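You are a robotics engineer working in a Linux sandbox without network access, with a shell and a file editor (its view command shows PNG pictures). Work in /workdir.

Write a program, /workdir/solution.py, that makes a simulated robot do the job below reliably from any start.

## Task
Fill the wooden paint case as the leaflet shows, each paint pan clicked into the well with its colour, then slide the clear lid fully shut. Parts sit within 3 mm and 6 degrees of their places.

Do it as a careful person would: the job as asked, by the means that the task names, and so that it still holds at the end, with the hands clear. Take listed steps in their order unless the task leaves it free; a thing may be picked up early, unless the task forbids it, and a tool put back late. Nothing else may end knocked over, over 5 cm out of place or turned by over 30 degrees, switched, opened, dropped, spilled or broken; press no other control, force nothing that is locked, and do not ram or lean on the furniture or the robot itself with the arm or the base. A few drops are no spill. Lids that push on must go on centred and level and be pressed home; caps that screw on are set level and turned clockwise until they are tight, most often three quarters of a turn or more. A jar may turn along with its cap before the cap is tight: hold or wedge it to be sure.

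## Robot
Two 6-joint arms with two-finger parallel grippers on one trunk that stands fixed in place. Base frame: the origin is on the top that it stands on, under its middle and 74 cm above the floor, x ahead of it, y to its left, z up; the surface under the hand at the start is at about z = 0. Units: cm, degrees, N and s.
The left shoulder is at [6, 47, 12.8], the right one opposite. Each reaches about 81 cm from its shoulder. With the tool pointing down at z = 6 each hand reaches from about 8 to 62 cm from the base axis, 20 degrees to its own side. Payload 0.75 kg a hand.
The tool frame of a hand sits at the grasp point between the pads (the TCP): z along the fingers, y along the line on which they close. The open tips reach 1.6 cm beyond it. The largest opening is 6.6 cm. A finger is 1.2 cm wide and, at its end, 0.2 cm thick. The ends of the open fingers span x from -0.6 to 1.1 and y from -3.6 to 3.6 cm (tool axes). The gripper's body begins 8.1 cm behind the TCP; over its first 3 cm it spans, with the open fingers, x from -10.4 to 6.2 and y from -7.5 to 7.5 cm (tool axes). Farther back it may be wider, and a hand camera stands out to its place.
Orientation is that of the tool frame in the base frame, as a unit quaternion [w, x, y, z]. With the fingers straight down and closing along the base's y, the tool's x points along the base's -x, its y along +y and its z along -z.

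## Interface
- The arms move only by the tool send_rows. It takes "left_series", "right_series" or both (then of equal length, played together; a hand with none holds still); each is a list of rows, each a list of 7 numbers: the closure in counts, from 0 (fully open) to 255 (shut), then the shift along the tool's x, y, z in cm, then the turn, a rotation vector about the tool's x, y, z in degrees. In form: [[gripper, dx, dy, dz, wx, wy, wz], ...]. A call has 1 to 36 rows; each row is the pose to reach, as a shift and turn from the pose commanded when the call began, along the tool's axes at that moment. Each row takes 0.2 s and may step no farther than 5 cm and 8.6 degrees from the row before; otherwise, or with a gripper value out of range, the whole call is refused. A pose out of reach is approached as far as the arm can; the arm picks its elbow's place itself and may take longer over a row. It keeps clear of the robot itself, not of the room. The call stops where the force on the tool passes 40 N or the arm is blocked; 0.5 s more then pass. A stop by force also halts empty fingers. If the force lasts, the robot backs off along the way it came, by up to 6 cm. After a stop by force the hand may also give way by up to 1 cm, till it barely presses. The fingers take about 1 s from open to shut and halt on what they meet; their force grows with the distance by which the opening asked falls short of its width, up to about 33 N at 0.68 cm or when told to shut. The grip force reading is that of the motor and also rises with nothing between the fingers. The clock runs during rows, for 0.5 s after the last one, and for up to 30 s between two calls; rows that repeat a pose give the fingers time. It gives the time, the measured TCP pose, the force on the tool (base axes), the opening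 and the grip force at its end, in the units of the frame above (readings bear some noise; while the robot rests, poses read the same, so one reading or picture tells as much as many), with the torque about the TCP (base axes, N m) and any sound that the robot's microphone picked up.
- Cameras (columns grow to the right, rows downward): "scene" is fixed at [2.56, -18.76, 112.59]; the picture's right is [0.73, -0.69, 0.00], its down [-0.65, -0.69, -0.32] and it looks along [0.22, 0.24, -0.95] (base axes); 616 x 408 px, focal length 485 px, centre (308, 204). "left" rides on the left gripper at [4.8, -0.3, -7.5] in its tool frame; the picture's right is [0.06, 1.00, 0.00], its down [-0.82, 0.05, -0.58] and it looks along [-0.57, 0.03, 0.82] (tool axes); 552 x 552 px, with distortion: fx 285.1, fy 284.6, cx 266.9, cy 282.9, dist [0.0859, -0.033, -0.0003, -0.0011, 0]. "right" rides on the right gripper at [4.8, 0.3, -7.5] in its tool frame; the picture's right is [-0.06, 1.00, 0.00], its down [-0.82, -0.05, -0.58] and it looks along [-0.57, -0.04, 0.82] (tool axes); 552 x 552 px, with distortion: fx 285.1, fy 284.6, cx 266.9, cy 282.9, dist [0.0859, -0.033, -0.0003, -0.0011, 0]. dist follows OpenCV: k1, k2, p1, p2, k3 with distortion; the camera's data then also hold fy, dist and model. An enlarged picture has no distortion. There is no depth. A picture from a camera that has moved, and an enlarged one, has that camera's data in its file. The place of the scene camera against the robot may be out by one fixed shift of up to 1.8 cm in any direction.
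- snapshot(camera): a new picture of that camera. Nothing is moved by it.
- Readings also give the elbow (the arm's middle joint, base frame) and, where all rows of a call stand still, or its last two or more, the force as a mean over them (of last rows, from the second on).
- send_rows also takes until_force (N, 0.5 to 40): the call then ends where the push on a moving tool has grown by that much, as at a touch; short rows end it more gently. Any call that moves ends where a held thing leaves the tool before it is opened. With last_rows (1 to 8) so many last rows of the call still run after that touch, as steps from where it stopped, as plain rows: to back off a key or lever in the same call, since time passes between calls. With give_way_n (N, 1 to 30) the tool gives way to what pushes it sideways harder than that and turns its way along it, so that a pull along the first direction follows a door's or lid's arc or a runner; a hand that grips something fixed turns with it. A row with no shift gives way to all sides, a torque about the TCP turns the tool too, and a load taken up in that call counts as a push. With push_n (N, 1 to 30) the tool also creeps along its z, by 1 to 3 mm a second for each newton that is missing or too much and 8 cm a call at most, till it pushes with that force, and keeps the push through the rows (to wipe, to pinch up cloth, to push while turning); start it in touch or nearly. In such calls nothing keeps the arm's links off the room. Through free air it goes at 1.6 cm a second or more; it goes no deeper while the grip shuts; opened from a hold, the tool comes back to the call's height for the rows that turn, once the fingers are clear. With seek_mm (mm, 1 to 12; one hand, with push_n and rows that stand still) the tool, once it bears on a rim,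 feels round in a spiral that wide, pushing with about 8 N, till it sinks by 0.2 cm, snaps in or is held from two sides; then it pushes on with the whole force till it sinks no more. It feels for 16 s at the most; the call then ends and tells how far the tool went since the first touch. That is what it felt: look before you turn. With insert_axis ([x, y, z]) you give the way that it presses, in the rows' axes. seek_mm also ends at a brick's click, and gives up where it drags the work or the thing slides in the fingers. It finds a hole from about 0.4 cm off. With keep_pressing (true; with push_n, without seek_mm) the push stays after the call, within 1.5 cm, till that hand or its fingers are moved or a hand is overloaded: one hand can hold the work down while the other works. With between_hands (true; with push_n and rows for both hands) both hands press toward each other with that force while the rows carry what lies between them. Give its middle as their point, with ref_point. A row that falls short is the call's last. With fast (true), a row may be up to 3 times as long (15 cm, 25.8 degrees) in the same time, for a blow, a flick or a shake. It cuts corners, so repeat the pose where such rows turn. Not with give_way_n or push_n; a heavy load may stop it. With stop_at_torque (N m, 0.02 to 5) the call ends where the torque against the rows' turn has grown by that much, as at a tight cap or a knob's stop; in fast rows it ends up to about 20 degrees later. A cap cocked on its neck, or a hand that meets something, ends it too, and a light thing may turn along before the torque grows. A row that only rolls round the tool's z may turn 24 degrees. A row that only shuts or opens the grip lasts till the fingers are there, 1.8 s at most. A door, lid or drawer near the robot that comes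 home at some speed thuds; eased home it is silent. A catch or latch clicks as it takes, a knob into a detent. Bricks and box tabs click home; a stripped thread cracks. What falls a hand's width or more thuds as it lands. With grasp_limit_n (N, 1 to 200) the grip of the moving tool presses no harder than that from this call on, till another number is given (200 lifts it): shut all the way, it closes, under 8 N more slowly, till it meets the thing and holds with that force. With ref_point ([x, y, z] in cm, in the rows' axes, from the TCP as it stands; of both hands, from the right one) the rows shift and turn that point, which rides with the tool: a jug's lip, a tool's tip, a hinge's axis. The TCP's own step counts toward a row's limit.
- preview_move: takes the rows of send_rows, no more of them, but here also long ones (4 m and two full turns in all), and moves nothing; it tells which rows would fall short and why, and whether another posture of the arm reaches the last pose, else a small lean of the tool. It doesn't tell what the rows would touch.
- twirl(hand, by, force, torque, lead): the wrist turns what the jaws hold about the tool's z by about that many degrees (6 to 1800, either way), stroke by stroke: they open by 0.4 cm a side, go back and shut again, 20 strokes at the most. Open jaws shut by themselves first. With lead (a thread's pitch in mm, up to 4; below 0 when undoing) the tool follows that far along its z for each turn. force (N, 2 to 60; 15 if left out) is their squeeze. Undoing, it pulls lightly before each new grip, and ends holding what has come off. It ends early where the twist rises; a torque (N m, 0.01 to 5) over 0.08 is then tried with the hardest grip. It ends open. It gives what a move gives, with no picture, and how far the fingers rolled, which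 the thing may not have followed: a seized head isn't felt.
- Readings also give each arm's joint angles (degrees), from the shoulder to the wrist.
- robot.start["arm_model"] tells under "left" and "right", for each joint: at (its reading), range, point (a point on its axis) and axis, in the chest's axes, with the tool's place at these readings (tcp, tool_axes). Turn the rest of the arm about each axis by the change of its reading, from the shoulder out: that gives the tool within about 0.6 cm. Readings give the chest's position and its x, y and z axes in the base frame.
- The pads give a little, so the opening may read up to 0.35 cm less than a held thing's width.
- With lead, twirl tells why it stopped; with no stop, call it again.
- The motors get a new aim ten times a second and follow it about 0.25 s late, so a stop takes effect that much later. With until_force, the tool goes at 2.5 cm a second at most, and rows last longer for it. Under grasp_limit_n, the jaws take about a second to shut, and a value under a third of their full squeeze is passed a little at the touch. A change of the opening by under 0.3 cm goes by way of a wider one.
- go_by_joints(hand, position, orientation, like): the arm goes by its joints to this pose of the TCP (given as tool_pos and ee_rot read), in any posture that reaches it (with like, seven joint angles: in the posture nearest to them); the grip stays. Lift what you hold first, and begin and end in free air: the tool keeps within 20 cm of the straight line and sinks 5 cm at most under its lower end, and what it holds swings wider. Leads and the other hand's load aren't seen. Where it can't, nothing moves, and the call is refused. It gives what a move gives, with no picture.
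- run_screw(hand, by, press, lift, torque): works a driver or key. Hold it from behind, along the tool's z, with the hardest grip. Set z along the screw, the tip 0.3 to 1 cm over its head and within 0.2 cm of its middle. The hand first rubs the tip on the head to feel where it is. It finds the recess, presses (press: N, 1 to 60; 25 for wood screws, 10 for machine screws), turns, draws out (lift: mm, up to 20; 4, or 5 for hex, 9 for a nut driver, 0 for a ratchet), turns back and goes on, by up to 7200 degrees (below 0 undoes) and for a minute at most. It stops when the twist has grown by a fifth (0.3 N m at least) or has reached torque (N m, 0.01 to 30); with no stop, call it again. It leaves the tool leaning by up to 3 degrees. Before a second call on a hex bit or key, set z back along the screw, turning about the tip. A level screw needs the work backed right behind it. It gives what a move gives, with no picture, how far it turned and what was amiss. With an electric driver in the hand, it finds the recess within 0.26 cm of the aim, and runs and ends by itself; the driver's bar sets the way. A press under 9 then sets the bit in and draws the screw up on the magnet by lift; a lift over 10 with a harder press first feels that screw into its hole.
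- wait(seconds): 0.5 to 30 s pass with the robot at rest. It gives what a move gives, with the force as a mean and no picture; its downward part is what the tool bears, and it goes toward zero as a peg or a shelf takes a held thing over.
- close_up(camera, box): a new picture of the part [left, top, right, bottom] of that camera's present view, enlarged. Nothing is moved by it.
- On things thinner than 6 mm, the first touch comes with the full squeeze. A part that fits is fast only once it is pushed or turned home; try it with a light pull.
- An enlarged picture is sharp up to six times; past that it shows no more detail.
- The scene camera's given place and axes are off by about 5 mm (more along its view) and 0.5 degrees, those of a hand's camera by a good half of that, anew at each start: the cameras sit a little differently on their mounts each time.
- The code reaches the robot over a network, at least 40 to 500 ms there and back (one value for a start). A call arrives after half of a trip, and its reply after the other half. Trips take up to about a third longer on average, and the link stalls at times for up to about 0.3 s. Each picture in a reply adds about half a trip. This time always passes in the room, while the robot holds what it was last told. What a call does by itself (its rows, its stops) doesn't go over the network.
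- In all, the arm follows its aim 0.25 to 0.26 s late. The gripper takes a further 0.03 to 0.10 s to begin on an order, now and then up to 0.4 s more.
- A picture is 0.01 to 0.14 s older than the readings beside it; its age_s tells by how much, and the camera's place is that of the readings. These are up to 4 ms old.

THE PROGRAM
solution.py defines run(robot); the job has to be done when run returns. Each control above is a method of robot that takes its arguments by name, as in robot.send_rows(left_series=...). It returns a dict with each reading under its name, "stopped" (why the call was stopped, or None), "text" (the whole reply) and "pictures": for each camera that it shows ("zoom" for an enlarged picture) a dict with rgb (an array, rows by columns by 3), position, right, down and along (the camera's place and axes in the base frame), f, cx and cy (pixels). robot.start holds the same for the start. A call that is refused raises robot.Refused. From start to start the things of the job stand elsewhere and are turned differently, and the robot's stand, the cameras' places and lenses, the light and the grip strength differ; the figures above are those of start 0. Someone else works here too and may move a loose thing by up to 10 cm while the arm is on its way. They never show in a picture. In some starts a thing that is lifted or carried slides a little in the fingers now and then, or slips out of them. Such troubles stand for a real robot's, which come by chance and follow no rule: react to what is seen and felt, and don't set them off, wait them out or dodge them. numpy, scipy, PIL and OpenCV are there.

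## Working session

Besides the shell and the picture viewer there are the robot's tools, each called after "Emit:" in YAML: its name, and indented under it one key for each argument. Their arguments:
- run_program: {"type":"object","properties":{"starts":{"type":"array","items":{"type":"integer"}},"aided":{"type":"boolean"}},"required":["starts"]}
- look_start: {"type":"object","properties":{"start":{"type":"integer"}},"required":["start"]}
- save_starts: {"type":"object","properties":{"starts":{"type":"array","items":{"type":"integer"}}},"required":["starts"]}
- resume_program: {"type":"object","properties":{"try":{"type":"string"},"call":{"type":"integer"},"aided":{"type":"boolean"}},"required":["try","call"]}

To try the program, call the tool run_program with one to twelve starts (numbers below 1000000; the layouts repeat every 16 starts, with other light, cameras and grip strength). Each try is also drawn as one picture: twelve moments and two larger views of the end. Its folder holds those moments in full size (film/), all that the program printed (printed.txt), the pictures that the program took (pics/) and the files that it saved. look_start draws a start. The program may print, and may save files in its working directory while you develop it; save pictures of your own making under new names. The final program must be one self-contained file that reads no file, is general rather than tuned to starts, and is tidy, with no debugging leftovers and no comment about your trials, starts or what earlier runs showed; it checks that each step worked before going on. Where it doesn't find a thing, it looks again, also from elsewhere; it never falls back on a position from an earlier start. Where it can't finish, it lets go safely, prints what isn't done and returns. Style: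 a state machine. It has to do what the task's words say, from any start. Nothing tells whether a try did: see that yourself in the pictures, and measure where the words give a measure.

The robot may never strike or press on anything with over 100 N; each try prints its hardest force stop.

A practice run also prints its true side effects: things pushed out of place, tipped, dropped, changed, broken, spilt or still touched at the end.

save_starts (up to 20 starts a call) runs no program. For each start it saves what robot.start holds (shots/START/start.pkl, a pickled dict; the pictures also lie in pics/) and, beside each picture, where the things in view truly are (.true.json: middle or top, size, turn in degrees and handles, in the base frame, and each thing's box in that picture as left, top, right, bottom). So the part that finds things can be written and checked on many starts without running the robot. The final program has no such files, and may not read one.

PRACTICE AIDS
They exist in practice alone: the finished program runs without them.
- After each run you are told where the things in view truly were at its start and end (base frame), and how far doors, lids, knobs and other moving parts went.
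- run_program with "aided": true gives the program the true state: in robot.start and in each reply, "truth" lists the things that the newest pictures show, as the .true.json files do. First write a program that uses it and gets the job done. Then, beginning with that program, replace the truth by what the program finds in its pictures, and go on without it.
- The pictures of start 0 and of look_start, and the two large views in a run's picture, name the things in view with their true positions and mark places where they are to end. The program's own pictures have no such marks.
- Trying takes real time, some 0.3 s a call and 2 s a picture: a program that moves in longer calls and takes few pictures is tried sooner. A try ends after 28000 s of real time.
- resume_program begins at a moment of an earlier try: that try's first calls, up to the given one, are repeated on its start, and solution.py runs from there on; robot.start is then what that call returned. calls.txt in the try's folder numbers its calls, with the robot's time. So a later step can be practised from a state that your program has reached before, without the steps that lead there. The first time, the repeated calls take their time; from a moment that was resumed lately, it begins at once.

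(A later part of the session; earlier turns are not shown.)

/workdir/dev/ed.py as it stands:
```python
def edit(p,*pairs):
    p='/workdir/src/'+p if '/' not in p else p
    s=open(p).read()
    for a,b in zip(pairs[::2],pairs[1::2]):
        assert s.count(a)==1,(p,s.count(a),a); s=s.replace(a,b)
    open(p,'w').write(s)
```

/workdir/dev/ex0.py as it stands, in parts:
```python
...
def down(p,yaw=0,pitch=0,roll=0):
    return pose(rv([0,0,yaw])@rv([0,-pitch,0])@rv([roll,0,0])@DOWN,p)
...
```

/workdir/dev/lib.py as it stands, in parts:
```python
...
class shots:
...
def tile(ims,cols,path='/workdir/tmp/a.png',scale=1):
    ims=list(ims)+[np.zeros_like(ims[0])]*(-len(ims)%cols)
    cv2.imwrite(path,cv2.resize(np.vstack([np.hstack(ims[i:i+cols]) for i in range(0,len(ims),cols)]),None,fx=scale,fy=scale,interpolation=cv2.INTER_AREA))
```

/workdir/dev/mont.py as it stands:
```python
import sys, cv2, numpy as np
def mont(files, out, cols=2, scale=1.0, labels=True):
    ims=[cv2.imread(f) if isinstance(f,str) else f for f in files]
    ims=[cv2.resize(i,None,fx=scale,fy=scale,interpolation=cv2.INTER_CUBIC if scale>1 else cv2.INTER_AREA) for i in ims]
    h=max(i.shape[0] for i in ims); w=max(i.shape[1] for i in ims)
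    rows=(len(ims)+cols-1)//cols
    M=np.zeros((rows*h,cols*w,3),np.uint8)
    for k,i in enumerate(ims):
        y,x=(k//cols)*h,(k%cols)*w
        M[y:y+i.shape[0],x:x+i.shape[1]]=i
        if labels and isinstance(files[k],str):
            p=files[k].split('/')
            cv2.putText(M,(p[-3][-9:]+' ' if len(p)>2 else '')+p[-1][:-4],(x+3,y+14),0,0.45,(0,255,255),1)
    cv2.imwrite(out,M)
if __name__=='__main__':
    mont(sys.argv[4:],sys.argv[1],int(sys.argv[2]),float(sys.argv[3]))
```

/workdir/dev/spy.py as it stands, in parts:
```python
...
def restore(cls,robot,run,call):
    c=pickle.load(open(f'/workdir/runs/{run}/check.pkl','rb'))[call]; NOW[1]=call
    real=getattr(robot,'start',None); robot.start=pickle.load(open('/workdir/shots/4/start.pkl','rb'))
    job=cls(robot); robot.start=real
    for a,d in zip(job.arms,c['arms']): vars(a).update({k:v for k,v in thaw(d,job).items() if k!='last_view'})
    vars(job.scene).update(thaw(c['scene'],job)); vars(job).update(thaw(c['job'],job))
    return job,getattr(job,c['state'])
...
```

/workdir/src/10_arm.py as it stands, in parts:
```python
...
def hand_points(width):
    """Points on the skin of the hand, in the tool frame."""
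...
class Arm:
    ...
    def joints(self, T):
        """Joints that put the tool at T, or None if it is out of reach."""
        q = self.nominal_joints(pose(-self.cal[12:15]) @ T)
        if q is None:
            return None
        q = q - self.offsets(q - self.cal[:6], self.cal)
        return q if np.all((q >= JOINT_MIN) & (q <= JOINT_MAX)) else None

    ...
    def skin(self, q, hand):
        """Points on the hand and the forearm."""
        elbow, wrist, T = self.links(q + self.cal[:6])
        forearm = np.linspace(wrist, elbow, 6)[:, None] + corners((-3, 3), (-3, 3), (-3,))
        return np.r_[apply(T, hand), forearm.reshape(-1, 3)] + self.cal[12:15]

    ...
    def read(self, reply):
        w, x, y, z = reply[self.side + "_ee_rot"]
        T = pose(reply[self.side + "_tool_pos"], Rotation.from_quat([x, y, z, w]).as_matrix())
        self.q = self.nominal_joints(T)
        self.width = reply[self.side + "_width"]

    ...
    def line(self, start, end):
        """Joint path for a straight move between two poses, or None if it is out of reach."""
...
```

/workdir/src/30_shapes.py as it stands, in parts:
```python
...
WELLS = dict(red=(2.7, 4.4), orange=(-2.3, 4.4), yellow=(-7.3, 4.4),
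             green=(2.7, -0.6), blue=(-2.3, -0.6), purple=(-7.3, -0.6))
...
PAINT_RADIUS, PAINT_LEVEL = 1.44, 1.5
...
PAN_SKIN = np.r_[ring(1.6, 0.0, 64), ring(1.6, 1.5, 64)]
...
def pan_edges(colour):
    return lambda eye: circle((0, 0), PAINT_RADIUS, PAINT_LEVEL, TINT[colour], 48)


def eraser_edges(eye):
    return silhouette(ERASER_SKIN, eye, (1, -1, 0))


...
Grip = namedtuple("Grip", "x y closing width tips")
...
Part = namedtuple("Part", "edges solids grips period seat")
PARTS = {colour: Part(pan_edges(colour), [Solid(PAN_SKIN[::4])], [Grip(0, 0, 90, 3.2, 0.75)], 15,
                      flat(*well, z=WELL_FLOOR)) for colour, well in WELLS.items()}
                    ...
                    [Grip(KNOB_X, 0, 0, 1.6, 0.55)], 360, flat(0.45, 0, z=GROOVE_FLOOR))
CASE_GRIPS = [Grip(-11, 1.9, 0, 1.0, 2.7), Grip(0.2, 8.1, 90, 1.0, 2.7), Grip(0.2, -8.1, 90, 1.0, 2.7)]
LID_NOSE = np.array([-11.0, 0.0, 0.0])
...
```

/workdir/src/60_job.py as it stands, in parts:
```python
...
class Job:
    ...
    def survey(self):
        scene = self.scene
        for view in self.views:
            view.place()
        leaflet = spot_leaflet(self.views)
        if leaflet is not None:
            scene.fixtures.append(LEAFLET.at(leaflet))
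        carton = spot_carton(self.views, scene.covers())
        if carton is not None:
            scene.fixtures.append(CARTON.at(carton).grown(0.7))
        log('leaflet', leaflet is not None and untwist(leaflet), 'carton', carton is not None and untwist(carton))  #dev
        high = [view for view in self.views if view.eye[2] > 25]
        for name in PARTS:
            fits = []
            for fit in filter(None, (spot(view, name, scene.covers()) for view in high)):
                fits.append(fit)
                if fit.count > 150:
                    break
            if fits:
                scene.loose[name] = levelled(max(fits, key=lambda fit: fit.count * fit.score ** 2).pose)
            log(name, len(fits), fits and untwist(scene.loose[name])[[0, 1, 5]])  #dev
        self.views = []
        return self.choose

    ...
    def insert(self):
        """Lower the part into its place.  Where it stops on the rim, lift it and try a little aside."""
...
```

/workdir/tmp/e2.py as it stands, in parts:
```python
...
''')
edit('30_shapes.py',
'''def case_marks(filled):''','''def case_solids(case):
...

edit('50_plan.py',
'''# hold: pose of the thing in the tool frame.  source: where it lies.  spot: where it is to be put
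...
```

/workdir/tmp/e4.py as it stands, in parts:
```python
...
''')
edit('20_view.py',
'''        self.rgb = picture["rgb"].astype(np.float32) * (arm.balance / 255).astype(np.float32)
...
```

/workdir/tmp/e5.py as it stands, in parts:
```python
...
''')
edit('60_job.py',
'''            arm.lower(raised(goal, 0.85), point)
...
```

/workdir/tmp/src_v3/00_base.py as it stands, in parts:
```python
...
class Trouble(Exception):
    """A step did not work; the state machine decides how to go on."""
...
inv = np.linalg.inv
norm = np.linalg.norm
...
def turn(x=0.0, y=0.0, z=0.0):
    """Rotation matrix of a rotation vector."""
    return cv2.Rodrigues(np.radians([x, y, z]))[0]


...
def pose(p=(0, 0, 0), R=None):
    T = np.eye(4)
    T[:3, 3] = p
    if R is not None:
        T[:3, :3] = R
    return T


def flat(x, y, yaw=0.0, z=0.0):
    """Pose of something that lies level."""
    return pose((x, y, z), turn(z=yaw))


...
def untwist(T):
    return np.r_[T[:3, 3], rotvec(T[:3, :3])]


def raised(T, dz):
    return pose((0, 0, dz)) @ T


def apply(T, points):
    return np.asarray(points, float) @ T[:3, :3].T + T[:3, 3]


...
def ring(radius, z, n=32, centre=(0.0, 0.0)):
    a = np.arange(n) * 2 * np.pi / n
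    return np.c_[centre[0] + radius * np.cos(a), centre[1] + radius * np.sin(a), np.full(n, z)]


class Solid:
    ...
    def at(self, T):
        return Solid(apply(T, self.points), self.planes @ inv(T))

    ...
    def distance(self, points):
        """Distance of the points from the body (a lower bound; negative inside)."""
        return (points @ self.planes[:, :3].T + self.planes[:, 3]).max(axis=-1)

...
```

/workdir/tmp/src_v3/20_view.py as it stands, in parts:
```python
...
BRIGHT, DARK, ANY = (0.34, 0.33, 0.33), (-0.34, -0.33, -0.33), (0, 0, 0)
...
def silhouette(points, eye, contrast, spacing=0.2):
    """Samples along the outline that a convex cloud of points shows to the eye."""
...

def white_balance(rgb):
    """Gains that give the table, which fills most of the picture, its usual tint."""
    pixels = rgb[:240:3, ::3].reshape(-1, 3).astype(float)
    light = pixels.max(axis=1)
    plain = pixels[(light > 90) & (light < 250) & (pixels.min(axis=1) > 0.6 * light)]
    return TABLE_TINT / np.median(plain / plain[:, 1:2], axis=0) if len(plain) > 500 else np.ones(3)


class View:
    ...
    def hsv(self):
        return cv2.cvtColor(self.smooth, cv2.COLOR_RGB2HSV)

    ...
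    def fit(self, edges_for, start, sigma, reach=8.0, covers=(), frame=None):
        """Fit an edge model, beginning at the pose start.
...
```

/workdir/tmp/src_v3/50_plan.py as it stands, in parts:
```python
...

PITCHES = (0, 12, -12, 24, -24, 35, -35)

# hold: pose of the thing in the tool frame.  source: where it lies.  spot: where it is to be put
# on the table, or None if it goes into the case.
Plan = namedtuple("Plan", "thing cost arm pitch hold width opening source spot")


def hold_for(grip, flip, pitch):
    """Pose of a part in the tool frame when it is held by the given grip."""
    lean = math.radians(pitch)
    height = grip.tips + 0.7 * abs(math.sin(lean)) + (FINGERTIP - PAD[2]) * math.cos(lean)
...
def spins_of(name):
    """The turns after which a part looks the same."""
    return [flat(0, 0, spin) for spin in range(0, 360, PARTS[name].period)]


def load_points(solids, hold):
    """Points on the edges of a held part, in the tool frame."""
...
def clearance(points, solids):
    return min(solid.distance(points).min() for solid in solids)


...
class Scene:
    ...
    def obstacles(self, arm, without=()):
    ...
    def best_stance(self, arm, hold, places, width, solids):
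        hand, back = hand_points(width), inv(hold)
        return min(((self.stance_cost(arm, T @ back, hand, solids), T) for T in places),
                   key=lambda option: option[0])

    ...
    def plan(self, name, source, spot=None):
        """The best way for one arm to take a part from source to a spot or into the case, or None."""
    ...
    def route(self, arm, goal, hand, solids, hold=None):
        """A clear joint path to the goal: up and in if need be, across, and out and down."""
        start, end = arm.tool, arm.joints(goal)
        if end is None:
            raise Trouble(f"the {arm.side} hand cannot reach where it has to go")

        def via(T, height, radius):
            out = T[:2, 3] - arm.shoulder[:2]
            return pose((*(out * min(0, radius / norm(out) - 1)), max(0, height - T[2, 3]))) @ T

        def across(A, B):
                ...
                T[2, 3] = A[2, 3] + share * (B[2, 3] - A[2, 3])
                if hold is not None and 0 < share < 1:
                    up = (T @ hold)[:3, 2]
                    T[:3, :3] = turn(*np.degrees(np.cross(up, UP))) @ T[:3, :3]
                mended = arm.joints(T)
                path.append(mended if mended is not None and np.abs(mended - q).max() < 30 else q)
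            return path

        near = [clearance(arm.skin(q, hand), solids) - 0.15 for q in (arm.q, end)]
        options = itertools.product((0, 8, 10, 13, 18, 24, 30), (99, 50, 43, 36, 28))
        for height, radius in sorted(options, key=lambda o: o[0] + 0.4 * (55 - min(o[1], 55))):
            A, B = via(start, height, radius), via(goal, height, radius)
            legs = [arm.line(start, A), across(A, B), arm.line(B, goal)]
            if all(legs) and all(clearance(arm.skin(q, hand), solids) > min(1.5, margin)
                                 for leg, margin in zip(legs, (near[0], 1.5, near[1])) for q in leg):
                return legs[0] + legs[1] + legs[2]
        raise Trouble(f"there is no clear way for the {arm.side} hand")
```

```bash
cd /workdir && cat > dev/off.py <<'E'
exec(open('/workdir/dev/lib.py').read())
exec(open('/workdir/dev/spy.py').read())
def log(*a): pass
print=_print
class Dummy:
    start=None
    class Refused(Exception): pass
def offline(run,call): return restore(Job,Dummy(),run,call)
E
cat > tmp/t_route.py <<'E'
exec(open('/workdir/dev/off.py').read())
for run,call in (('020_start23',309),('020_start27',281)):
    job,state=offline(run,call); arm=job.arm; sc=job.scene; print(state.__name__,job.name,untwist(arm.tool)[:3],arm.q)
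    target=sc.case@PARTS[job.name].seat if job.plan.spot is None else job.plan.spot
    cost,place=sc.best_stance(arm,job.hold,[target@s for s in spins_of(job.name)],job.plan.width+.5,sc.obstacles(arm,[job.name]))
    goal=raised(place@inv(job.hold),4.3); end=arm.joints(goal); print(cost,end)
    hand=np.r_[hand_points(arm.width),load_points(PARTS[job.name].solids,job.hold)]; solids=sc.obstacles(arm)
    for s in np.linspace(0,1,11):
        q=arm.q+s*(end-arm.q); d=[x.distance(arm.skin(q,hand)).min() for x in solids]; print(round(s,1),np.argmin(d),round(min(d),2),end=' | ')
    try: t=time.time(); p=sc.route(arm,goal,hand,solids,job.hold); print('\nroute',len(p),time.time()-t,np.array([clearance(arm.skin(q,hand),solids) for q in p])[::3])
    except Trouble as e: print(e)
E
python3 tmp/t_route.py
```

```text
recover brush [  9.41 -11.97   6.88] [-87.37  44.25  52.29   0.64  73.17 -12.26]
0.7244073675295627 [-69.96  12.89 102.43  -6.21  54.33  19.82]
0.0 0 1.71 | 0.1 2 1.54 | 0.2 2 1.38 | 0.3 10 1.84 | 0.4 10 1.84 | 0.5 10 1.98 | 0.6 10 2.09 | 0.7 10 2.12 | 0.8 10 2.12 | 0.9 10 2.05 | 1.0 11 1.91 | there is no clear way for the left hand
recover eraser [ 4.56 -8.92  7.43] [  75.54   17.86  103.31   34.93   76.48 -122.73]
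0.3627152507611266 [ 87.24  28.52  87.36 -37.26  67.92 104.38]
0.0 0 1.09 | 0.1 2 -2.47 | 0.2 2 -2.23 | 0.3 2 -1.42 | 0.4 1 0.27 | 0.5 13 0.15 | 0.6 13 0.09 | 0.7 13 0.46 | 0.8 1 0.27 | 0.9 2 2.24 | 1.0 2 2.21 | there is no clear way for the right hand
```

```bash
cd /workdir && python3 - <<'E'
import sys; sys.path.insert(0,'dev')
from ed import edit
s=open('src/50_plan.py').read()
a=s.index('        near = [clearance(arm.skin(q, hand), solids) - 0.15'); b=s.index('        raise Trouble(f"there is no clear way')
edit('50_plan.py',s[a:b],'''        def clear(path, margin):
            return all(clearance(arm.skin(q, hand), solids) > margin for q in path)

        near = [clearance(arm.skin(q, hand), solids) - 0.15 for q in (arm.q, end)]
        for margin in (1.5, np.clip(min(near), 0.2, 1.0)):
            for height, radius, first, last in WAYS:
                A, B = via(start, height, radius), via(goal, height, radius)
                legs = [arm.line(start, A), arm.line(A, first @ A), across(first @ A, last @ B),
                        arm.line(last @ B, B), arm.line(B, goal)]
                bounds = (near[0], near[0], margin, near[1], near[1])
                if all(legs) and all(clear(leg, min(margin, bound)) for leg, bound in zip(legs, bounds)):
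                    return sum(legs, [])
''',
'''        """A clear joint path to the goal: up and in if need be, across, and out and down."""''',
'''        """A clear joint path to the goal: up, in and aside if need be, across, and down again."""''',
'''PITCHES = (0, 12, -12, 24, -24, 35, -35)
''','''PITCHES = (0, 12, -12, 24, -24, 35, -35)

# Ways from one pose to another, the shortest first: the least height, the greatest distance from
# the shoulder, and steps aside after the start and before the goal.
WAYS = [(height, radius, pose(), pose()) for height, radius in
        sorted(itertools.product((0, 8, 10, 13, 18, 24, 30), (99, 50, 43, 36, 28)),
               key=lambda way: way[0] + 0.4 * (55 - min(way[1], 55)))]
WAYS += [(height, radius, *steps) for height, radius in ((8, 99), (13, 50), (24, 43)) for step in ring(10, 0, 8)
         for steps in ((pose(step), pose()), (pose(), pose(step)))]
''')
edit('60_job.py','''                if fit.count > 150:
                    break''','''                if fit.count > 150 and fit.score > 0.93:
                    break''','fit.count * fit.score ** 2','fit.count * fit.score ** 4')
E
python3 tmp/t_route.py | grep route
```

```text
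route 35 0.18506240844726562 [1.71 2.95 2.31 1.84 1.84 1.79 1.81 1.89 2.18 2.3  2.23 1.91]
route 99 1.3842897415161133 [1.29 2.02 2.11 3.23 5.36 7.72 8.28 8.8  9.24 9.37 9.01 8.84 8.86 5.62 5.64 5.64 5.7  5.82 5.69 5.59 5.55 5.51 4.82 4.27 3.76 3.39 3.07 2.47 1.93 2.26 2.21 2.21 2.21]
```

```bash
cd /workdir && python3 - <<'E'
import sys,re; sys.path.insert(0,'dev')
from ed import edit
edit('30_shapes.py','''CASE_GRIPS = [''','''
# A part that has fallen over counts as a shape of its own.  A quarter turn, which brings its x up,
# makes it the next shape; TURNS gives that shape and its frame.
SHAPES, TURNS = dict(PARTS), {}
POSTURES = {name: [name] for name in PARTS}


def add_posture(part, posture, edges, depth, height, grip, period, spin=0):
    name, after = f"{part} {posture}", POSTURES[part][-1]
    frame = pose((-depth / 2, 0, height / 2), turn(y=90)) @ flat(0, 0, spin)
    upright = frame @ TURNS[after][1] if after in TURNS else frame
    SHAPES[name] = Part(lambda eye: moved(upright, edges(apply(inv(upright), eye))),
                        [solid.at(upright) for solid in PARTS[part].solids], [grip], period, None)
    TURNS[name] = after, frame
    POSTURES[part].append(name)


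for paint in WELLS:
    add_posture(paint, "on its side", whole_pan_edges(paint), 1.5, 3.2, Grip(0.33, 0, 90, 3.2, 0.8), 360)
    add_posture(paint, "upside down", whole_pan_edges(paint), 3.2, 1.5, Grip(0, 0, 90, 3.2, 0.3), 15)
add_posture("eraser", "on its side", eraser_edges, 1.5, 2.0, Grip(0.33, 0, 90, 4.2, 0.3), 180, spin=90)

CASE_GRIPS = [''',
'''def eraser_edges(eye):''','''def whole_pan_edges(colour):
    def edges(eye):
        outline, facing = silhouette(PAN_SKIN, eye, ANY), eye[2] - PAINT_LEVEL > 0.2 * norm(eye)
        return np.r_[outline, pan_edges(colour)(eye)] if facing else outline
    return edges


def eraser_edges(eye):''')
edit('20_view.py','''def white_balance(rgb):''','''def moved(T, edges):
    return np.c_[apply(T, edges[:, :3]), edges[:, 3:6] @ T[:3, :3].T, edges[:, 6:9] @ T[:3, :3].T, edges[:, 9:]]


def white_balance(rgb):''')
E
grep -n 'PARTS\[' src/40_find.py src/50_plan.py src/60_job.py | cut -c1-150
cat > tmp/v3.py <<'E'
exec(open('/workdir/dev/lib.py').read())
S=shots('020_start19'); ims=[]
for k in (200,202,208):
    v=S[k]; h,s,val=v.hsv.transpose(2,0,1)
    ims.append(np.dstack([np.clip(s*3,0,1)*255]*3).astype(np.uint8))
tile(ims,3)
E
python3 tmp/v3.py
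```

```text
src/40_find.py:36:    edges, best = PARTS[name].edges, None
src/40_find.py:48:    grip, level = PARTS[name].grips[0], levelled(T)
src/40_find.py:65:    part = PARTS[name]
src/40_find.py:122:        parts = [solid.at(guess @ PARTS[name].seat).grown(-0.25) for name in filled if name != "lid"
src/40_find.py:123:                 for solid in PARTS[name].solids]
src/50_plan.py:35:    return [flat(0, 0, spin) for spin in range(0, 360, PARTS[name].period)]
src/50_plan.py:90:            places.update({name: self.case @ PARTS[name].seat for name in self.filled})
src/50_plan.py:92:                         for solid in PARTS[name].solids]
src/50_plan.py:114:        points = load_points(PARTS["lid"].solids, self.case @ LID_ENTRY @ flat(1.5, 0))
src/50_plan.py:118:                   for lid in (LID_ENTRY @ flat(1.5, 0), LID_ENTRY @ flat(-10, 0), PARTS["lid"].seat))
src/50_plan.py:124:        end = self.case @ PARTS[name].seat if spot is None else spot
src/50_plan.py:141:        grips, flips = PARTS[name].grips, (0, 180) if PARTS[name].period == 360 else (0,)
src/50_plan.py:179:        part, solids = PARTS[name], self.obstacles(None, [name, "hand"]) + [CASE_BLOCK.at(self.case)]
src/60_job.py:61:            hand = np.r_[hand, load_points(PARTS[self.name].solids, hold)]
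src/60_job.py:109:        solids = [] if self.hold is None else PARTS[self.name].solids
src/60_job.py:134:            fits.append(view.fit(PARTS[self.name].edges, guess, IN_HAND, 12, frame=pads))
src/60_job.py:244:            if case is not None and apart(place, case @ PARTS[name].seat) < 0.3 and seated(view, case, name):
src/60_job.py:285:        fit = arm.look().fit(PARTS[name].edges, plan.source, ASKEW if askew else LEVEL, 14, covers)
src/60_job.py:362:        seat = PARTS[self.name].seat
src/60_job.py:400:        self.plan = scene.plan(self.name, scene.case @ PARTS[self.name].seat)
```

View /workdir/tmp/a.png

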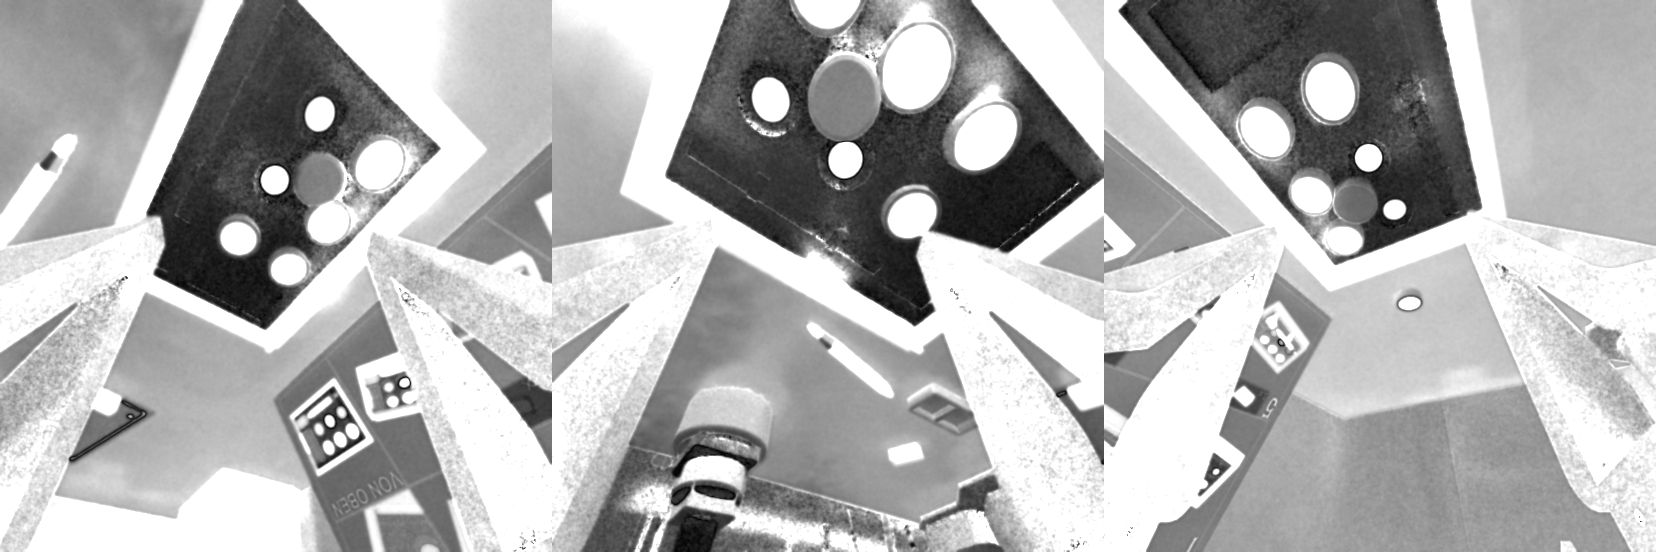

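```bash
cd /workdir; wc -l src/*; ls dev tmp runs | head -150
```

```text
  157 src/00_base.py
  335 src/10_arm.py
  278 src/20_view.py
  168 src/30_shapes.py
  174 src/40_find.py
  287 src/50_plan.py
  603 src/60_job.py
 2002 total
dev:
build.sh
ed.py
ex0.py
ex1.py
ex2.py
ex3.py
ex4.py
fitarm.py
fitcase.py
go.py
lib.py
mont.py
off.py
sh.sh
spy.py
sum.py
t1.py
t_cal.py
t_cal2.py
t_cal3.py
t_case.py
t_f.py
t_find.py
t_fing.py
t_fitcase.py
t_geo.py
t_geo2.py
t_held.py
t_leaf.py
t_leaf2.py
t_map.py
t_pal.py
t_parts.py
t_plan.py
t_pole.py
t_prior.py
t_resid.py
t_rim.py
t_var.py
util.py

runs:
002_start0
003_start7
004_start7
005_start7
006_start12
007_start12
008_start10
008_start4
008_start9
009_start4
010_start4
011_start4
012_start4
013_start4
014_start4
015_start1
016_start0
016_start1
016_start12
016_start13
016_start14
016_start7
017_start2
017_start5
018_start1
018_start10
018_start12
018_start13
018_start14
018_start15
018_start3
018_start6
018_start8
018_start9
019_start10
020_start16
020_start18
020_start19
020_start20
020_start21
020_start22
020_start23
020_start25
020_start27
020_start30

tmp:
D.pkl
a.png
b.png
c10.png
c4.png
c9.png
cal7.pkl
e1.py
e2.py
e3.py
e4.py
e5.py
go_brush.py
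l.png
out.txt
p.png
prof.py
src_v1
src_v2
src_v3
t_route.py
v.py
v1.py
v2.py
v3.py
v4.py
v_004_right.png
v_007_right.png
v_015_right.png
v_018_right.png
v_023_right.png
v_027_right.png
v_030_right.png
v_034_right.png
v_037_right.png
```

```bash
cd /workdir; cat src/00_base.py src/10_arm.py
```

```text
"""Fill the paint case as its leaflet shows and slide the lid shut.

Both arms first calibrate themselves by looking at the case, whose shape is known.  Every part is
then located, in the hand and in the case, by fitting its edges to the pictures of a hand camera.
Units are cm, degrees, N and s; a pose is a 4 x 4 matrix.
"""
import copy
import itertools
import math
from collections import Counter, namedtuple
from contextlib import suppress
from functools import lru_cache

import cv2
import numpy as np
from scipy.optimize import least_squares
from scipy.spatial import ConvexHull
from scipy.spatial.transform import Rotation


class Trouble(Exception):
    """A step did not work; the state machine decides how to go on."""


class Missing(Trouble):
    """A part is not where it was taken to be."""


# ---------------------------------------------------------------------------------------------
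# Poses and solids
# ---------------------------------------------------------------------------------------------

inv = np.linalg.inv
norm = np.linalg.norm
UP = np.array([0.0, 0.0, 1.0])


def turn(x=0.0, y=0.0, z=0.0):
    """Rotation matrix of a rotation vector."""
    return cv2.Rodrigues(np.radians([x, y, z]))[0]


def rotvec(R):
    return np.degrees(Rotation.from_matrix(R).as_rotvec())


def pose(p=(0, 0, 0), R=None):
    T = np.eye(4)
    T[:3, 3] = p
    if R is not None:
        T[:3, :3] = R
    return T


def flat(x, y, yaw=0.0, z=0.0):
    """Pose of something that lies level."""
    return pose((x, y, z), turn(z=yaw))


def blend(A, B, share):
    return A @ twist(untwist(inv(A) @ B) * share)


def twist(v):
    """Pose from a shift and a rotation vector."""
    return pose(v[:3], turn(*v[3:]))


def untwist(T):
    return np.r_[T[:3, 3], rotvec(T[:3, :3])]


def raised(T, dz):
    return pose((0, 0, dz)) @ T


def apply(T, points):
    return np.asarray(points, float) @ T[:3, :3].T + T[:3, 3]


def yaw_of(T):
    return math.degrees(math.atan2(T[1, 0], T[0, 0]))


def tilt_of(T):
    return math.degrees(math.acos(np.clip(T[2, 2], -1, 1)))


def levelled(T, z=0.0):
    return flat(T[0, 3], T[1, 3], yaw_of(T), z)


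def wrap(angle, period=360.0):
    return (angle + period / 2) % period - period / 2


def apart(A, B):
    """Horizontal distance between two poses."""
    return norm(A[:2, 3] - B[:2, 3])


def shifted(A, B):
    """How far a point 10 cm from the origin can be apart between two level poses."""
    return apart(A, B) + 10 * math.radians(abs(wrap(yaw_of(A) - yaw_of(B))))


def tool_down(p, yaw=0.0, pitch=0.0):
    """Tool pose with the fingers down, leaning by pitch toward the heading yaw."""
    return pose(p, turn(z=yaw) @ turn(y=-pitch) @ np.diag([-1.0, 1.0, -1.0]))


def corners(xs, ys, zs):
    return np.array(list(itertools.product(xs, ys, zs)), float)


def ring(radius, z, n=32, centre=(0.0, 0.0)):
    a = np.arange(n) * 2 * np.pi / n
    return np.c_[centre[0] + radius * np.cos(a), centre[1] + radius * np.sin(a), np.full(n, z)]


class Solid:
    """A convex body, kept as its faces' planes."""

    def __init__(self, points, planes=None):
        self.points = np.asarray(points, float)
        if planes is None:
            planes = np.unique(ConvexHull(self.points).equations.round(6), axis=0)
        self.planes = planes

    def at(self, T):
        return Solid(apply(T, self.points), self.planes @ inv(T))

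    def grown(self, margin):
        return Solid(self.points, self.planes - (0, 0, 0, margin))

    def distance(self, points):
        """Distance of the points from the body (a lower bound; negative inside)."""
        return (points @ self.planes[:, :3].T + self.planes[:, 3]).max(axis=-1)

    def hides(self, points, eye, margin):
        """Which points the body, grown by margin, hides from the eye."""
        start = points @ self.planes[:, :3].T + self.planes[:, 3] - margin
        end = self.planes[:, :3] @ eye + self.planes[:, 3] - margin
        cross = start / (start - end + 1e-12)
        enter = np.where(start > 0, cross, 0).max(axis=1)
        leave = np.where(end > 0, cross, 1).min(axis=1)
        return ~((start > 0) & (end > 0)).any(axis=1) & (enter < leave)


def box(xs, ys, zs):
    return Solid(corners(xs, ys, zs))


def post(radius, bottom, top):
    return Solid(np.r_[ring(radius, bottom, 12), ring(radius, top, 12)])


# ---------------------------------------------------------------------------------------------
# Arms
# ---------------------------------------------------------------------------------------------

UPPER_ARM, FOREARM, HAND, ELBOW_KINK = 30.594, 30.0, 19.97, 11.31
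LINK_TO_TOOL = np.array([[0.0, 0.0, 1.0], [0.0, 1.0, 0.0], [-1.0, 0.0, 0.0]])
JOINT_MIN = np.array([-165, -98, 33, -110, 15, -165])
JOINT_MAX = np.array([165, 64, 173, 110, 120, 165])
WIDEST = 6.6
FINGERTIP = 1.6
TIPS = corners((-0.15, 0.9), (0,), (FINGERTIP,))
STIFFNESS = np.array([75.0, 460.0, 395.0, 18.0, 65.0, 18.0])  # N cm for each degree of lag

# Calibration: joint offsets, camera on its mount, shift of the base, sag under the arm's weight.
CAL_SIGMA = np.r_[[0.8] * 3, [3.0] * 3, [0.3] * 3, [0.3] * 3, 0.6, 0.3, 0.3, [0.3] * 3]


def closure_for(width):
    return int(round(255 * np.clip(1 - width / WIDEST, 0, 1)))


def finger_solids(width):
    """The two fingers in the tool frame: a wedge and a knuckle each."""
    solids = []
    for s in (1, -1):
        y = s * width / 2
        wedge = np.r_[corners((-0.15, 0.9), (y, y + s * 0.2), (FINGERTIP,)),
                      corners((-1.3, 2.9), (y, y + s * 2.2), (-5.0,))]
        solids += [Solid(wedge), box((-3.5, 3.55), (y, y + s * 2.3), (-8.1, -5.3))]
    return solids


def hand_points(width):
    """Points on the skin of the hand, in the tool frame."""
    points = []
    for h in (0, 0.5, 1, 1.6, 2.3, 3.2, 4.5, 6.6, 8.5):
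        ys = np.array([width / 2, width / 2 + min(0.2 + 0.3 * h, 2.3)])
        points.append(corners((-0.6 - 0.2 * h, 0.2, 0.9 + 0.33 * h), np.r_[ys, -ys], (FINGERTIP - h,)))
    points.append(corners(np.linspace(-4, 6.2, 4), np.linspace(-7.5, 7.5, 6), (-8.1, -11.1)))
    points.append(corners((-7, -10.4), (-4, 0, 4), (-8.1, -11.1)))
    points.append(corners((-13.5, -9, -4, 4), (-4, 0, 4), (-11.5, -15, -19)))
    return np.concatenate(points)


HAND_BLOCK = Solid(hand_points(WIDEST))


class Arm:
    """One arm: its calibrated kinematics, its hand camera and moves that allow for friction."""

    def __init__(self, robot, side):
        self.robot, self.side = robot, side
        self.sign = 1 if side == "left" else -1
        self.shoulder = np.add(robot.start["chest position"],
                               robot.start["arm_model"][side]["point"][1])
        self.cal = np.zeros(len(CAL_SIGMA))
        self.balance = np.ones(3)
        self.closure = 0
        self.heard = []
        self.read(robot.start)
        self.mount = inv(self.nominal(self.q)) @ camera_pose(robot.start["pictures"][side])
        self.aim = self.q.copy()
        self.last_view = View(self, robot.start["pictures"][side])

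    # Kinematics.  Joint vectors are in terms of the readings; poses are true ones.

    def links(self, q):
        waist = turn(z=q[0])
        elbow = self.shoulder + waist @ turn(y=q[1] + ELBOW_KINK)[:, 2] * UPPER_ARM
        forearm = waist @ turn(y=q[1] + q[2] - 90)
        wrist = elbow + forearm[:, 0] * FOREARM
        R = forearm @ turn(x=q[3]) @ turn(y=q[4]) @ turn(x=q[5]) @ LINK_TO_TOOL
        return elbow, wrist, pose(wrist + HAND * R[:, 2], R)

    def nominal(self, q):
        return self.links(q)[2]

    def nominal_joints(self, T):
        w = T[:3, 3] - HAND * T[:3, 2] - self.shoulder
        r, d = math.hypot(w[0], w[1]), norm(w)
        if not 3 < d < UPPER_ARM + FOREARM:
            return None
        waist = math.degrees(math.atan2(w[1], w[0]))
        inner = math.acos((UPPER_ARM ** 2 + FOREARM ** 2 - d * d) / (2 * UPPER_ARM * FOREARM))
        rise = math.acos((UPPER_ARM ** 2 + d * d - FOREARM ** 2) / (2 * UPPER_ARM * d))
        elbow = 180 + ELBOW_KINK - math.degrees(inner)
        shoulder = 90 - ELBOW_KINK - math.degrees(math.atan2(w[2], r) + rise)
        M = (turn(z=waist) @ turn(y=shoulder + elbow - 90)).T @ T[:3, :3] @ LINK_TO_TOOL.T
        wrist = math.atan2(M[1, 0], -M[2, 0]), math.acos(np.clip(M[0, 0], -1, 1)), \
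            math.atan2(M[0, 1], M[0, 2])
        return np.r_[waist, shoulder, elbow, np.degrees(wrist)]

    @staticmethod
    def levers(q):
        """How much of the arm's weight bears on shoulder, elbow and wrist (0 to 1)."""
        wrist = math.cos(math.radians(q[1] + q[2] + q[4] - 90))
        elbow = 0.8 * math.cos(math.radians(q[1] + q[2] - 90)) + 0.2 * wrist
        shoulder = 0.55 * math.sin(math.radians(q[1] + ELBOW_KINK)) + 0.45 * elbow
        return np.array([shoulder, elbow, wrist])

    def offsets(self, q, cal):
        offsets = cal[:6].copy()
        offsets[[1, 2, 4]] += cal[15:18] * self.levers(q)
        return offsets

    def forward(self, q, cal=None):
        cal = self.cal if cal is None else cal
        return pose(cal[12:15]) @ self.nominal(q + self.offsets(q, cal))

    def camera(self, q, cal=None):
        cal = self.cal if cal is None else cal
        return self.forward(q, cal) @ self.mount @ twist(cal[6:12])

    def joints(self, T):
        """Joints that put the tool at T, or None if it is out of reach."""
        q = self.nominal_joints(pose(-self.cal[12:15]) @ T)
        if q is None:
            return None
        q = q - self.offsets(q - self.cal[:6], self.cal)
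        return q if np.all((q >= JOINT_MIN) & (q <= JOINT_MAX)) else None

    @property
    def tool(self):
        return self.forward(self.q)

    def heading(self, p):
        """Direction of a point as seen from the shoulder."""
        return math.degrees(math.atan2(p[1] - self.shoulder[1], p[0] - self.shoulder[0]))

    def skin(self, q, hand):
        """Points on the hand and the forearm."""
        elbow, wrist, T = self.links(q + self.cal[:6])
        forearm = np.linspace(wrist, elbow, 6)[:, None] + corners((-3, 3), (-3, 3), (-3,))
        return np.r_[apply(T, hand), forearm.reshape(-1, 3)] + self.cal[12:15]

    def solids(self, q):
        """The hand and the forearm as bodies."""
        elbow, wrist, _ = self.links(q + self.cal[:6])
        forearm = np.array([wrist, elbow])[:, None] + corners(*[(-3, 3)] * 3) + self.cal[12:15]
        return [HAND_BLOCK.at(self.forward(q)), Solid(forearm.reshape(-1, 3))]

    # Motion

    def read(self, reply):
        w, x, y, z = reply[self.side + "_ee_rot"]
        T = pose(reply[self.side + "_tool_pos"], Rotation.from_quat([x, y, z, w]).as_matrix())
        self.q = self.nominal_joints(T)
        self.width = reply[self.side + "_width"]

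    def sync(self):
        """Command the present pose outright, so that the commanded pose is known."""
        T = self.nominal(self.rest())
        x, y, z, w = Rotation.from_matrix(T[:3, :3]).as_quat().tolist()
        try:
            self.read(self.robot.go_by_joints(hand=self.side, position=T[:3, 3].tolist(),
                                              orientation=[w, x, y, z]))
            self.aim = self.nominal_joints(T)
        except self.robot.Refused:
            self.aim = self.q.copy()

    def drag(self, q, way):
        """How far the aim has to lead the joints for them to move the given way (+1, 0, -1)."""
        load = max(self.levers(q)[0], 0.1)
        sag = np.array([0, 1.4 * load + 0.07, 0.4, 0, 0.05, 0])
        friction = np.array([0.08, 0.35 + 0.55 * load, 0.35, 0.12, 0.1, 0.15])
        return way * friction - sag

    def send(self, aims, closure=None):
        """Send one row for each aim, then one for a new closure.  Tells whether all of them ran."""
        back = inv(self.nominal(self.aim))
        rows = [[self.closure, *untwist(back @ self.nominal(a)).tolist()] for a in aims]
        if closure is not None:
            self.closure = closure
            rows.append([closure, *rows[-1][1:]])
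        reply = self.robot.send_rows(**{self.side + "_series": rows})
        self.read(reply)
        self.heard += [line for line in reply["text"].splitlines() if line.startswith("heard")]
        if reply["stopped"] or "out of reach" in reply["text"]:
            self.aim = self.q.copy()
            return False
        self.aim = np.array(aims[-1])
        return True

    def drive(self, aims):
        """Send any number of aims, in as many calls as the rows' limits need."""
        chain, last = [], self.aim
        for aim in aims:
            step = untwist(inv(self.nominal(last)) @ self.nominal(aim))
            n = math.ceil(max(norm(step[:3]) / 4.5, norm(step[3:]) / 7.5, 0.01))
            chain += list(np.linspace(last, aim, n + 1)[1:])
            last = aim
        while chain:
            back = inv(self.nominal(self.aim))
            n = 1
            while n < min(36, len(chain)) and norm(untwist(back @ self.nominal(chain[n]))[3:]) < 140:
                n += 1
            if not self.send(chain[:n]):
                return False
            chain = chain[n:]
        return True

    def follow(self, path, speed=3.2):
        """Move along a path of joint vectors, at speed cm a row."""
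        path = np.array([self.q, *path])
        poses = [self.nominal(q) for q in path]
        steps = [untwist(inv(a) @ b) for a, b in zip(poses, poses[1:])]
        clock = np.cumsum([0] + [max(norm(s[:3]) / speed, norm(s[3:]) / min(2.2 * speed, 6.5), 1e-6)
                                 for s in steps])
        rows = math.ceil(clock[-1]) + 1
        ticks = np.cumsum([0.5] + [1.0] * (rows - 2) + [0.5])
        way, last, aims = np.zeros(6), self.q, []
        for t in ticks / ticks[-1] * clock[-1]:
            q = np.array([np.interp(t, clock, column) for column in path.T])
            way = np.where(np.abs(q - last) > 0.02, np.sign(q - last), way)
            aims.append(q + self.drag(q, way))
            last = q
        return self.drive(aims)

    def line(self, start, end):
        """Joint path for a straight move between two poses, or None if it is out of reach."""
        step = untwist(inv(start) @ end)
        n = math.ceil(max(norm(step[:3]), norm(step[3:]) / 4, 1))
        path = [self.joints(start @ twist(step * k / n)) for k in range(1, n + 1)]
        if any(q is None for q in path) or np.abs(np.diff(path, axis=0)).max(initial=0) > 45:
            return None
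        return path

    def glide(self, goal, speed=2.0):
        """Move straight to the goal."""
        path = self.line(self.tool, goal) or [self.joints(goal)]
        if path[-1] is None or np.abs(path[0] - self.q).max() > 45:
            raise Trouble(f"the {self.side} hand cannot reach where it has to go")
        return self.follow(path, speed)

    def lift(self, by, speed=1.5):
        """Go straight up by that much, or as far as the arm reaches."""
        paths = (self.line(self.tool, raised(self.tool, dz)) for dz in np.arange(by, 0, -0.5))
        path = next(filter(None, paths), None)
        return path is None or self.follow(path, speed)

    def rest(self):
        """The aim at which no joint creeps."""
        return self.q + self.drag(self.q, 0)

    def slopes(self, point):
        """How a point that rides with the tool shifts, and the tool turns, for a degree of each joint."""
        T = self.tool
        moved = [self.forward(self.q + d) for d in 0.1 * np.eye(6)]
        return np.array([np.r_[apply(M, point) - apply(T, point), rotvec(M[:3, :3] @ T[:3, :3].T)]
                         for M in moved]).T / 0.1

    def miss(self, goal, point):
        """How far such a point, and the tool's turn, are from where they would be at the goal."""
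        T = self.tool
        return np.r_[apply(T, point) - apply(goal, point), rotvec(T[:3, :3] @ goal[:3, :3].T)]

    def led(self, change):
        """The aim at which the joints make a small change and the others stay."""
        way = np.sign(change)
        lead = way * np.maximum(way * (self.aim - self.q), way * self.drag(self.q, 0.7 * way))
        return np.where(np.abs(change) > 0.02, self.q + change + lead, self.rest())

    def settle(self, goal, point, tolerance, tries=6, from_above=False):
        """Bring a point that rides with the tool to where it is when the tool is at goal.

        tolerance holds the shifts and turns allowed, in base axes.  The large joints stick and
        slip, so the wrist does as much as it can.  With from_above the point is only lined up,
        so that the shoulder alone will bring it down on its goal.
        """
        for _ in range(tries):
            error, slopes = self.miss(goal, point), self.slopes(point)
            if from_above:
                fall = slopes[:, 1] / slopes[2, 1]
                error, slopes = error - fall * error[2], slopes - np.outer(fall, slopes[2])
                log('   line', error, round(self.miss(goal, point)[2], 2))  #dev
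            error, slopes = error / tolerance, slopes / np.array(tolerance)[:, None]
            if np.abs(error).max() < 1:
                break
            for joints in ([4], [3], [5], [3, 4], [3, 4, 5], [1, 3, 4, 5], [0, 1, 3, 4, 5], list(range(6))):
                change = np.zeros(6)
                change[joints] = np.linalg.lstsq(slopes[:, joints], -error, rcond=1e-3)[0]
                if np.abs(error + slopes @ change).max() < 0.7:
                    break
            if not self.drive([self.led(change)]):
                break

    def load(self):
        """The downward force that the shoulder's lag stands for."""
        lag = (self.aim - self.q - self.drag(self.q, 1))[1]
        return lag * STIFFNESS[1] / norm(self.tool[:2, 3] - self.shoulder[:2])

    def plunge(self, goal, point, beyond):
        """Line the point up over the goal, and take it through there in one move of the shoulder."""
        self.settle(goal, point, (0.05, 0.05, 1, 2, 2, 0.6), 8, from_above=True)
        change, aim = np.zeros(6), self.aim.copy()
        change[1] = -(self.miss(goal, point)[2] + beyond) / self.slopes(point)[2, 1]
        aim[1] = self.led(change)[1]
        self.drive([aim])

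    def lower(self, goal, point, force=6.0):
        """Go down to the goal in small steps by the shoulder, while the wrist steers the point.

        Ends early where the tool bears on something.  Gives the height that is left.
        """
        weights, joints = 1 / np.array([0.05, 0.05, 0.05, 2.0, 2.0, 0.7]), [0, 1, 3, 4, 5]
        for _ in range(12):
            error = self.miss(goal, point)
            log('   lower', error, round(self.load(), 1))  #dev
            if error[2] < 0.1 or self.load() > force:
                break
            error[2] = min(error[2], 0.3)
            change = np.zeros(6)
            slopes = self.slopes(point)[:, joints] * weights[:, None]
            change[joints] = np.linalg.lstsq(slopes, -error * weights, rcond=1e-3)[0]
            if not self.drive([self.led(change)]):
                break
        return self.miss(goal, point)[2]

    def bear(self, force, point):
        """The aim at which a point that touches something pushes on it with the force (base axes)."""
        torque = np.degrees(self.slopes(point)[:3].T @ force)
        lag = torque / STIFFNESS
        return self.q + lag + self.drag(self.q, np.clip(lag / 0.3, -1, 1) * (1, 1, 0, 0, 0, 0))

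    def grip(self, width, aim=None):
        """Open or shut the fingers to a width."""
        self.send([self.rest() if aim is None else aim], closure_for(width))

    def has_heard(self, sound):
        return any(sound in line for line in self.heard)

    def look(self):
        picture = self.robot.snapshot(camera=self.side)["pictures"][self.side]
        self.last_view = View(self, picture)
        return self.last_view
```

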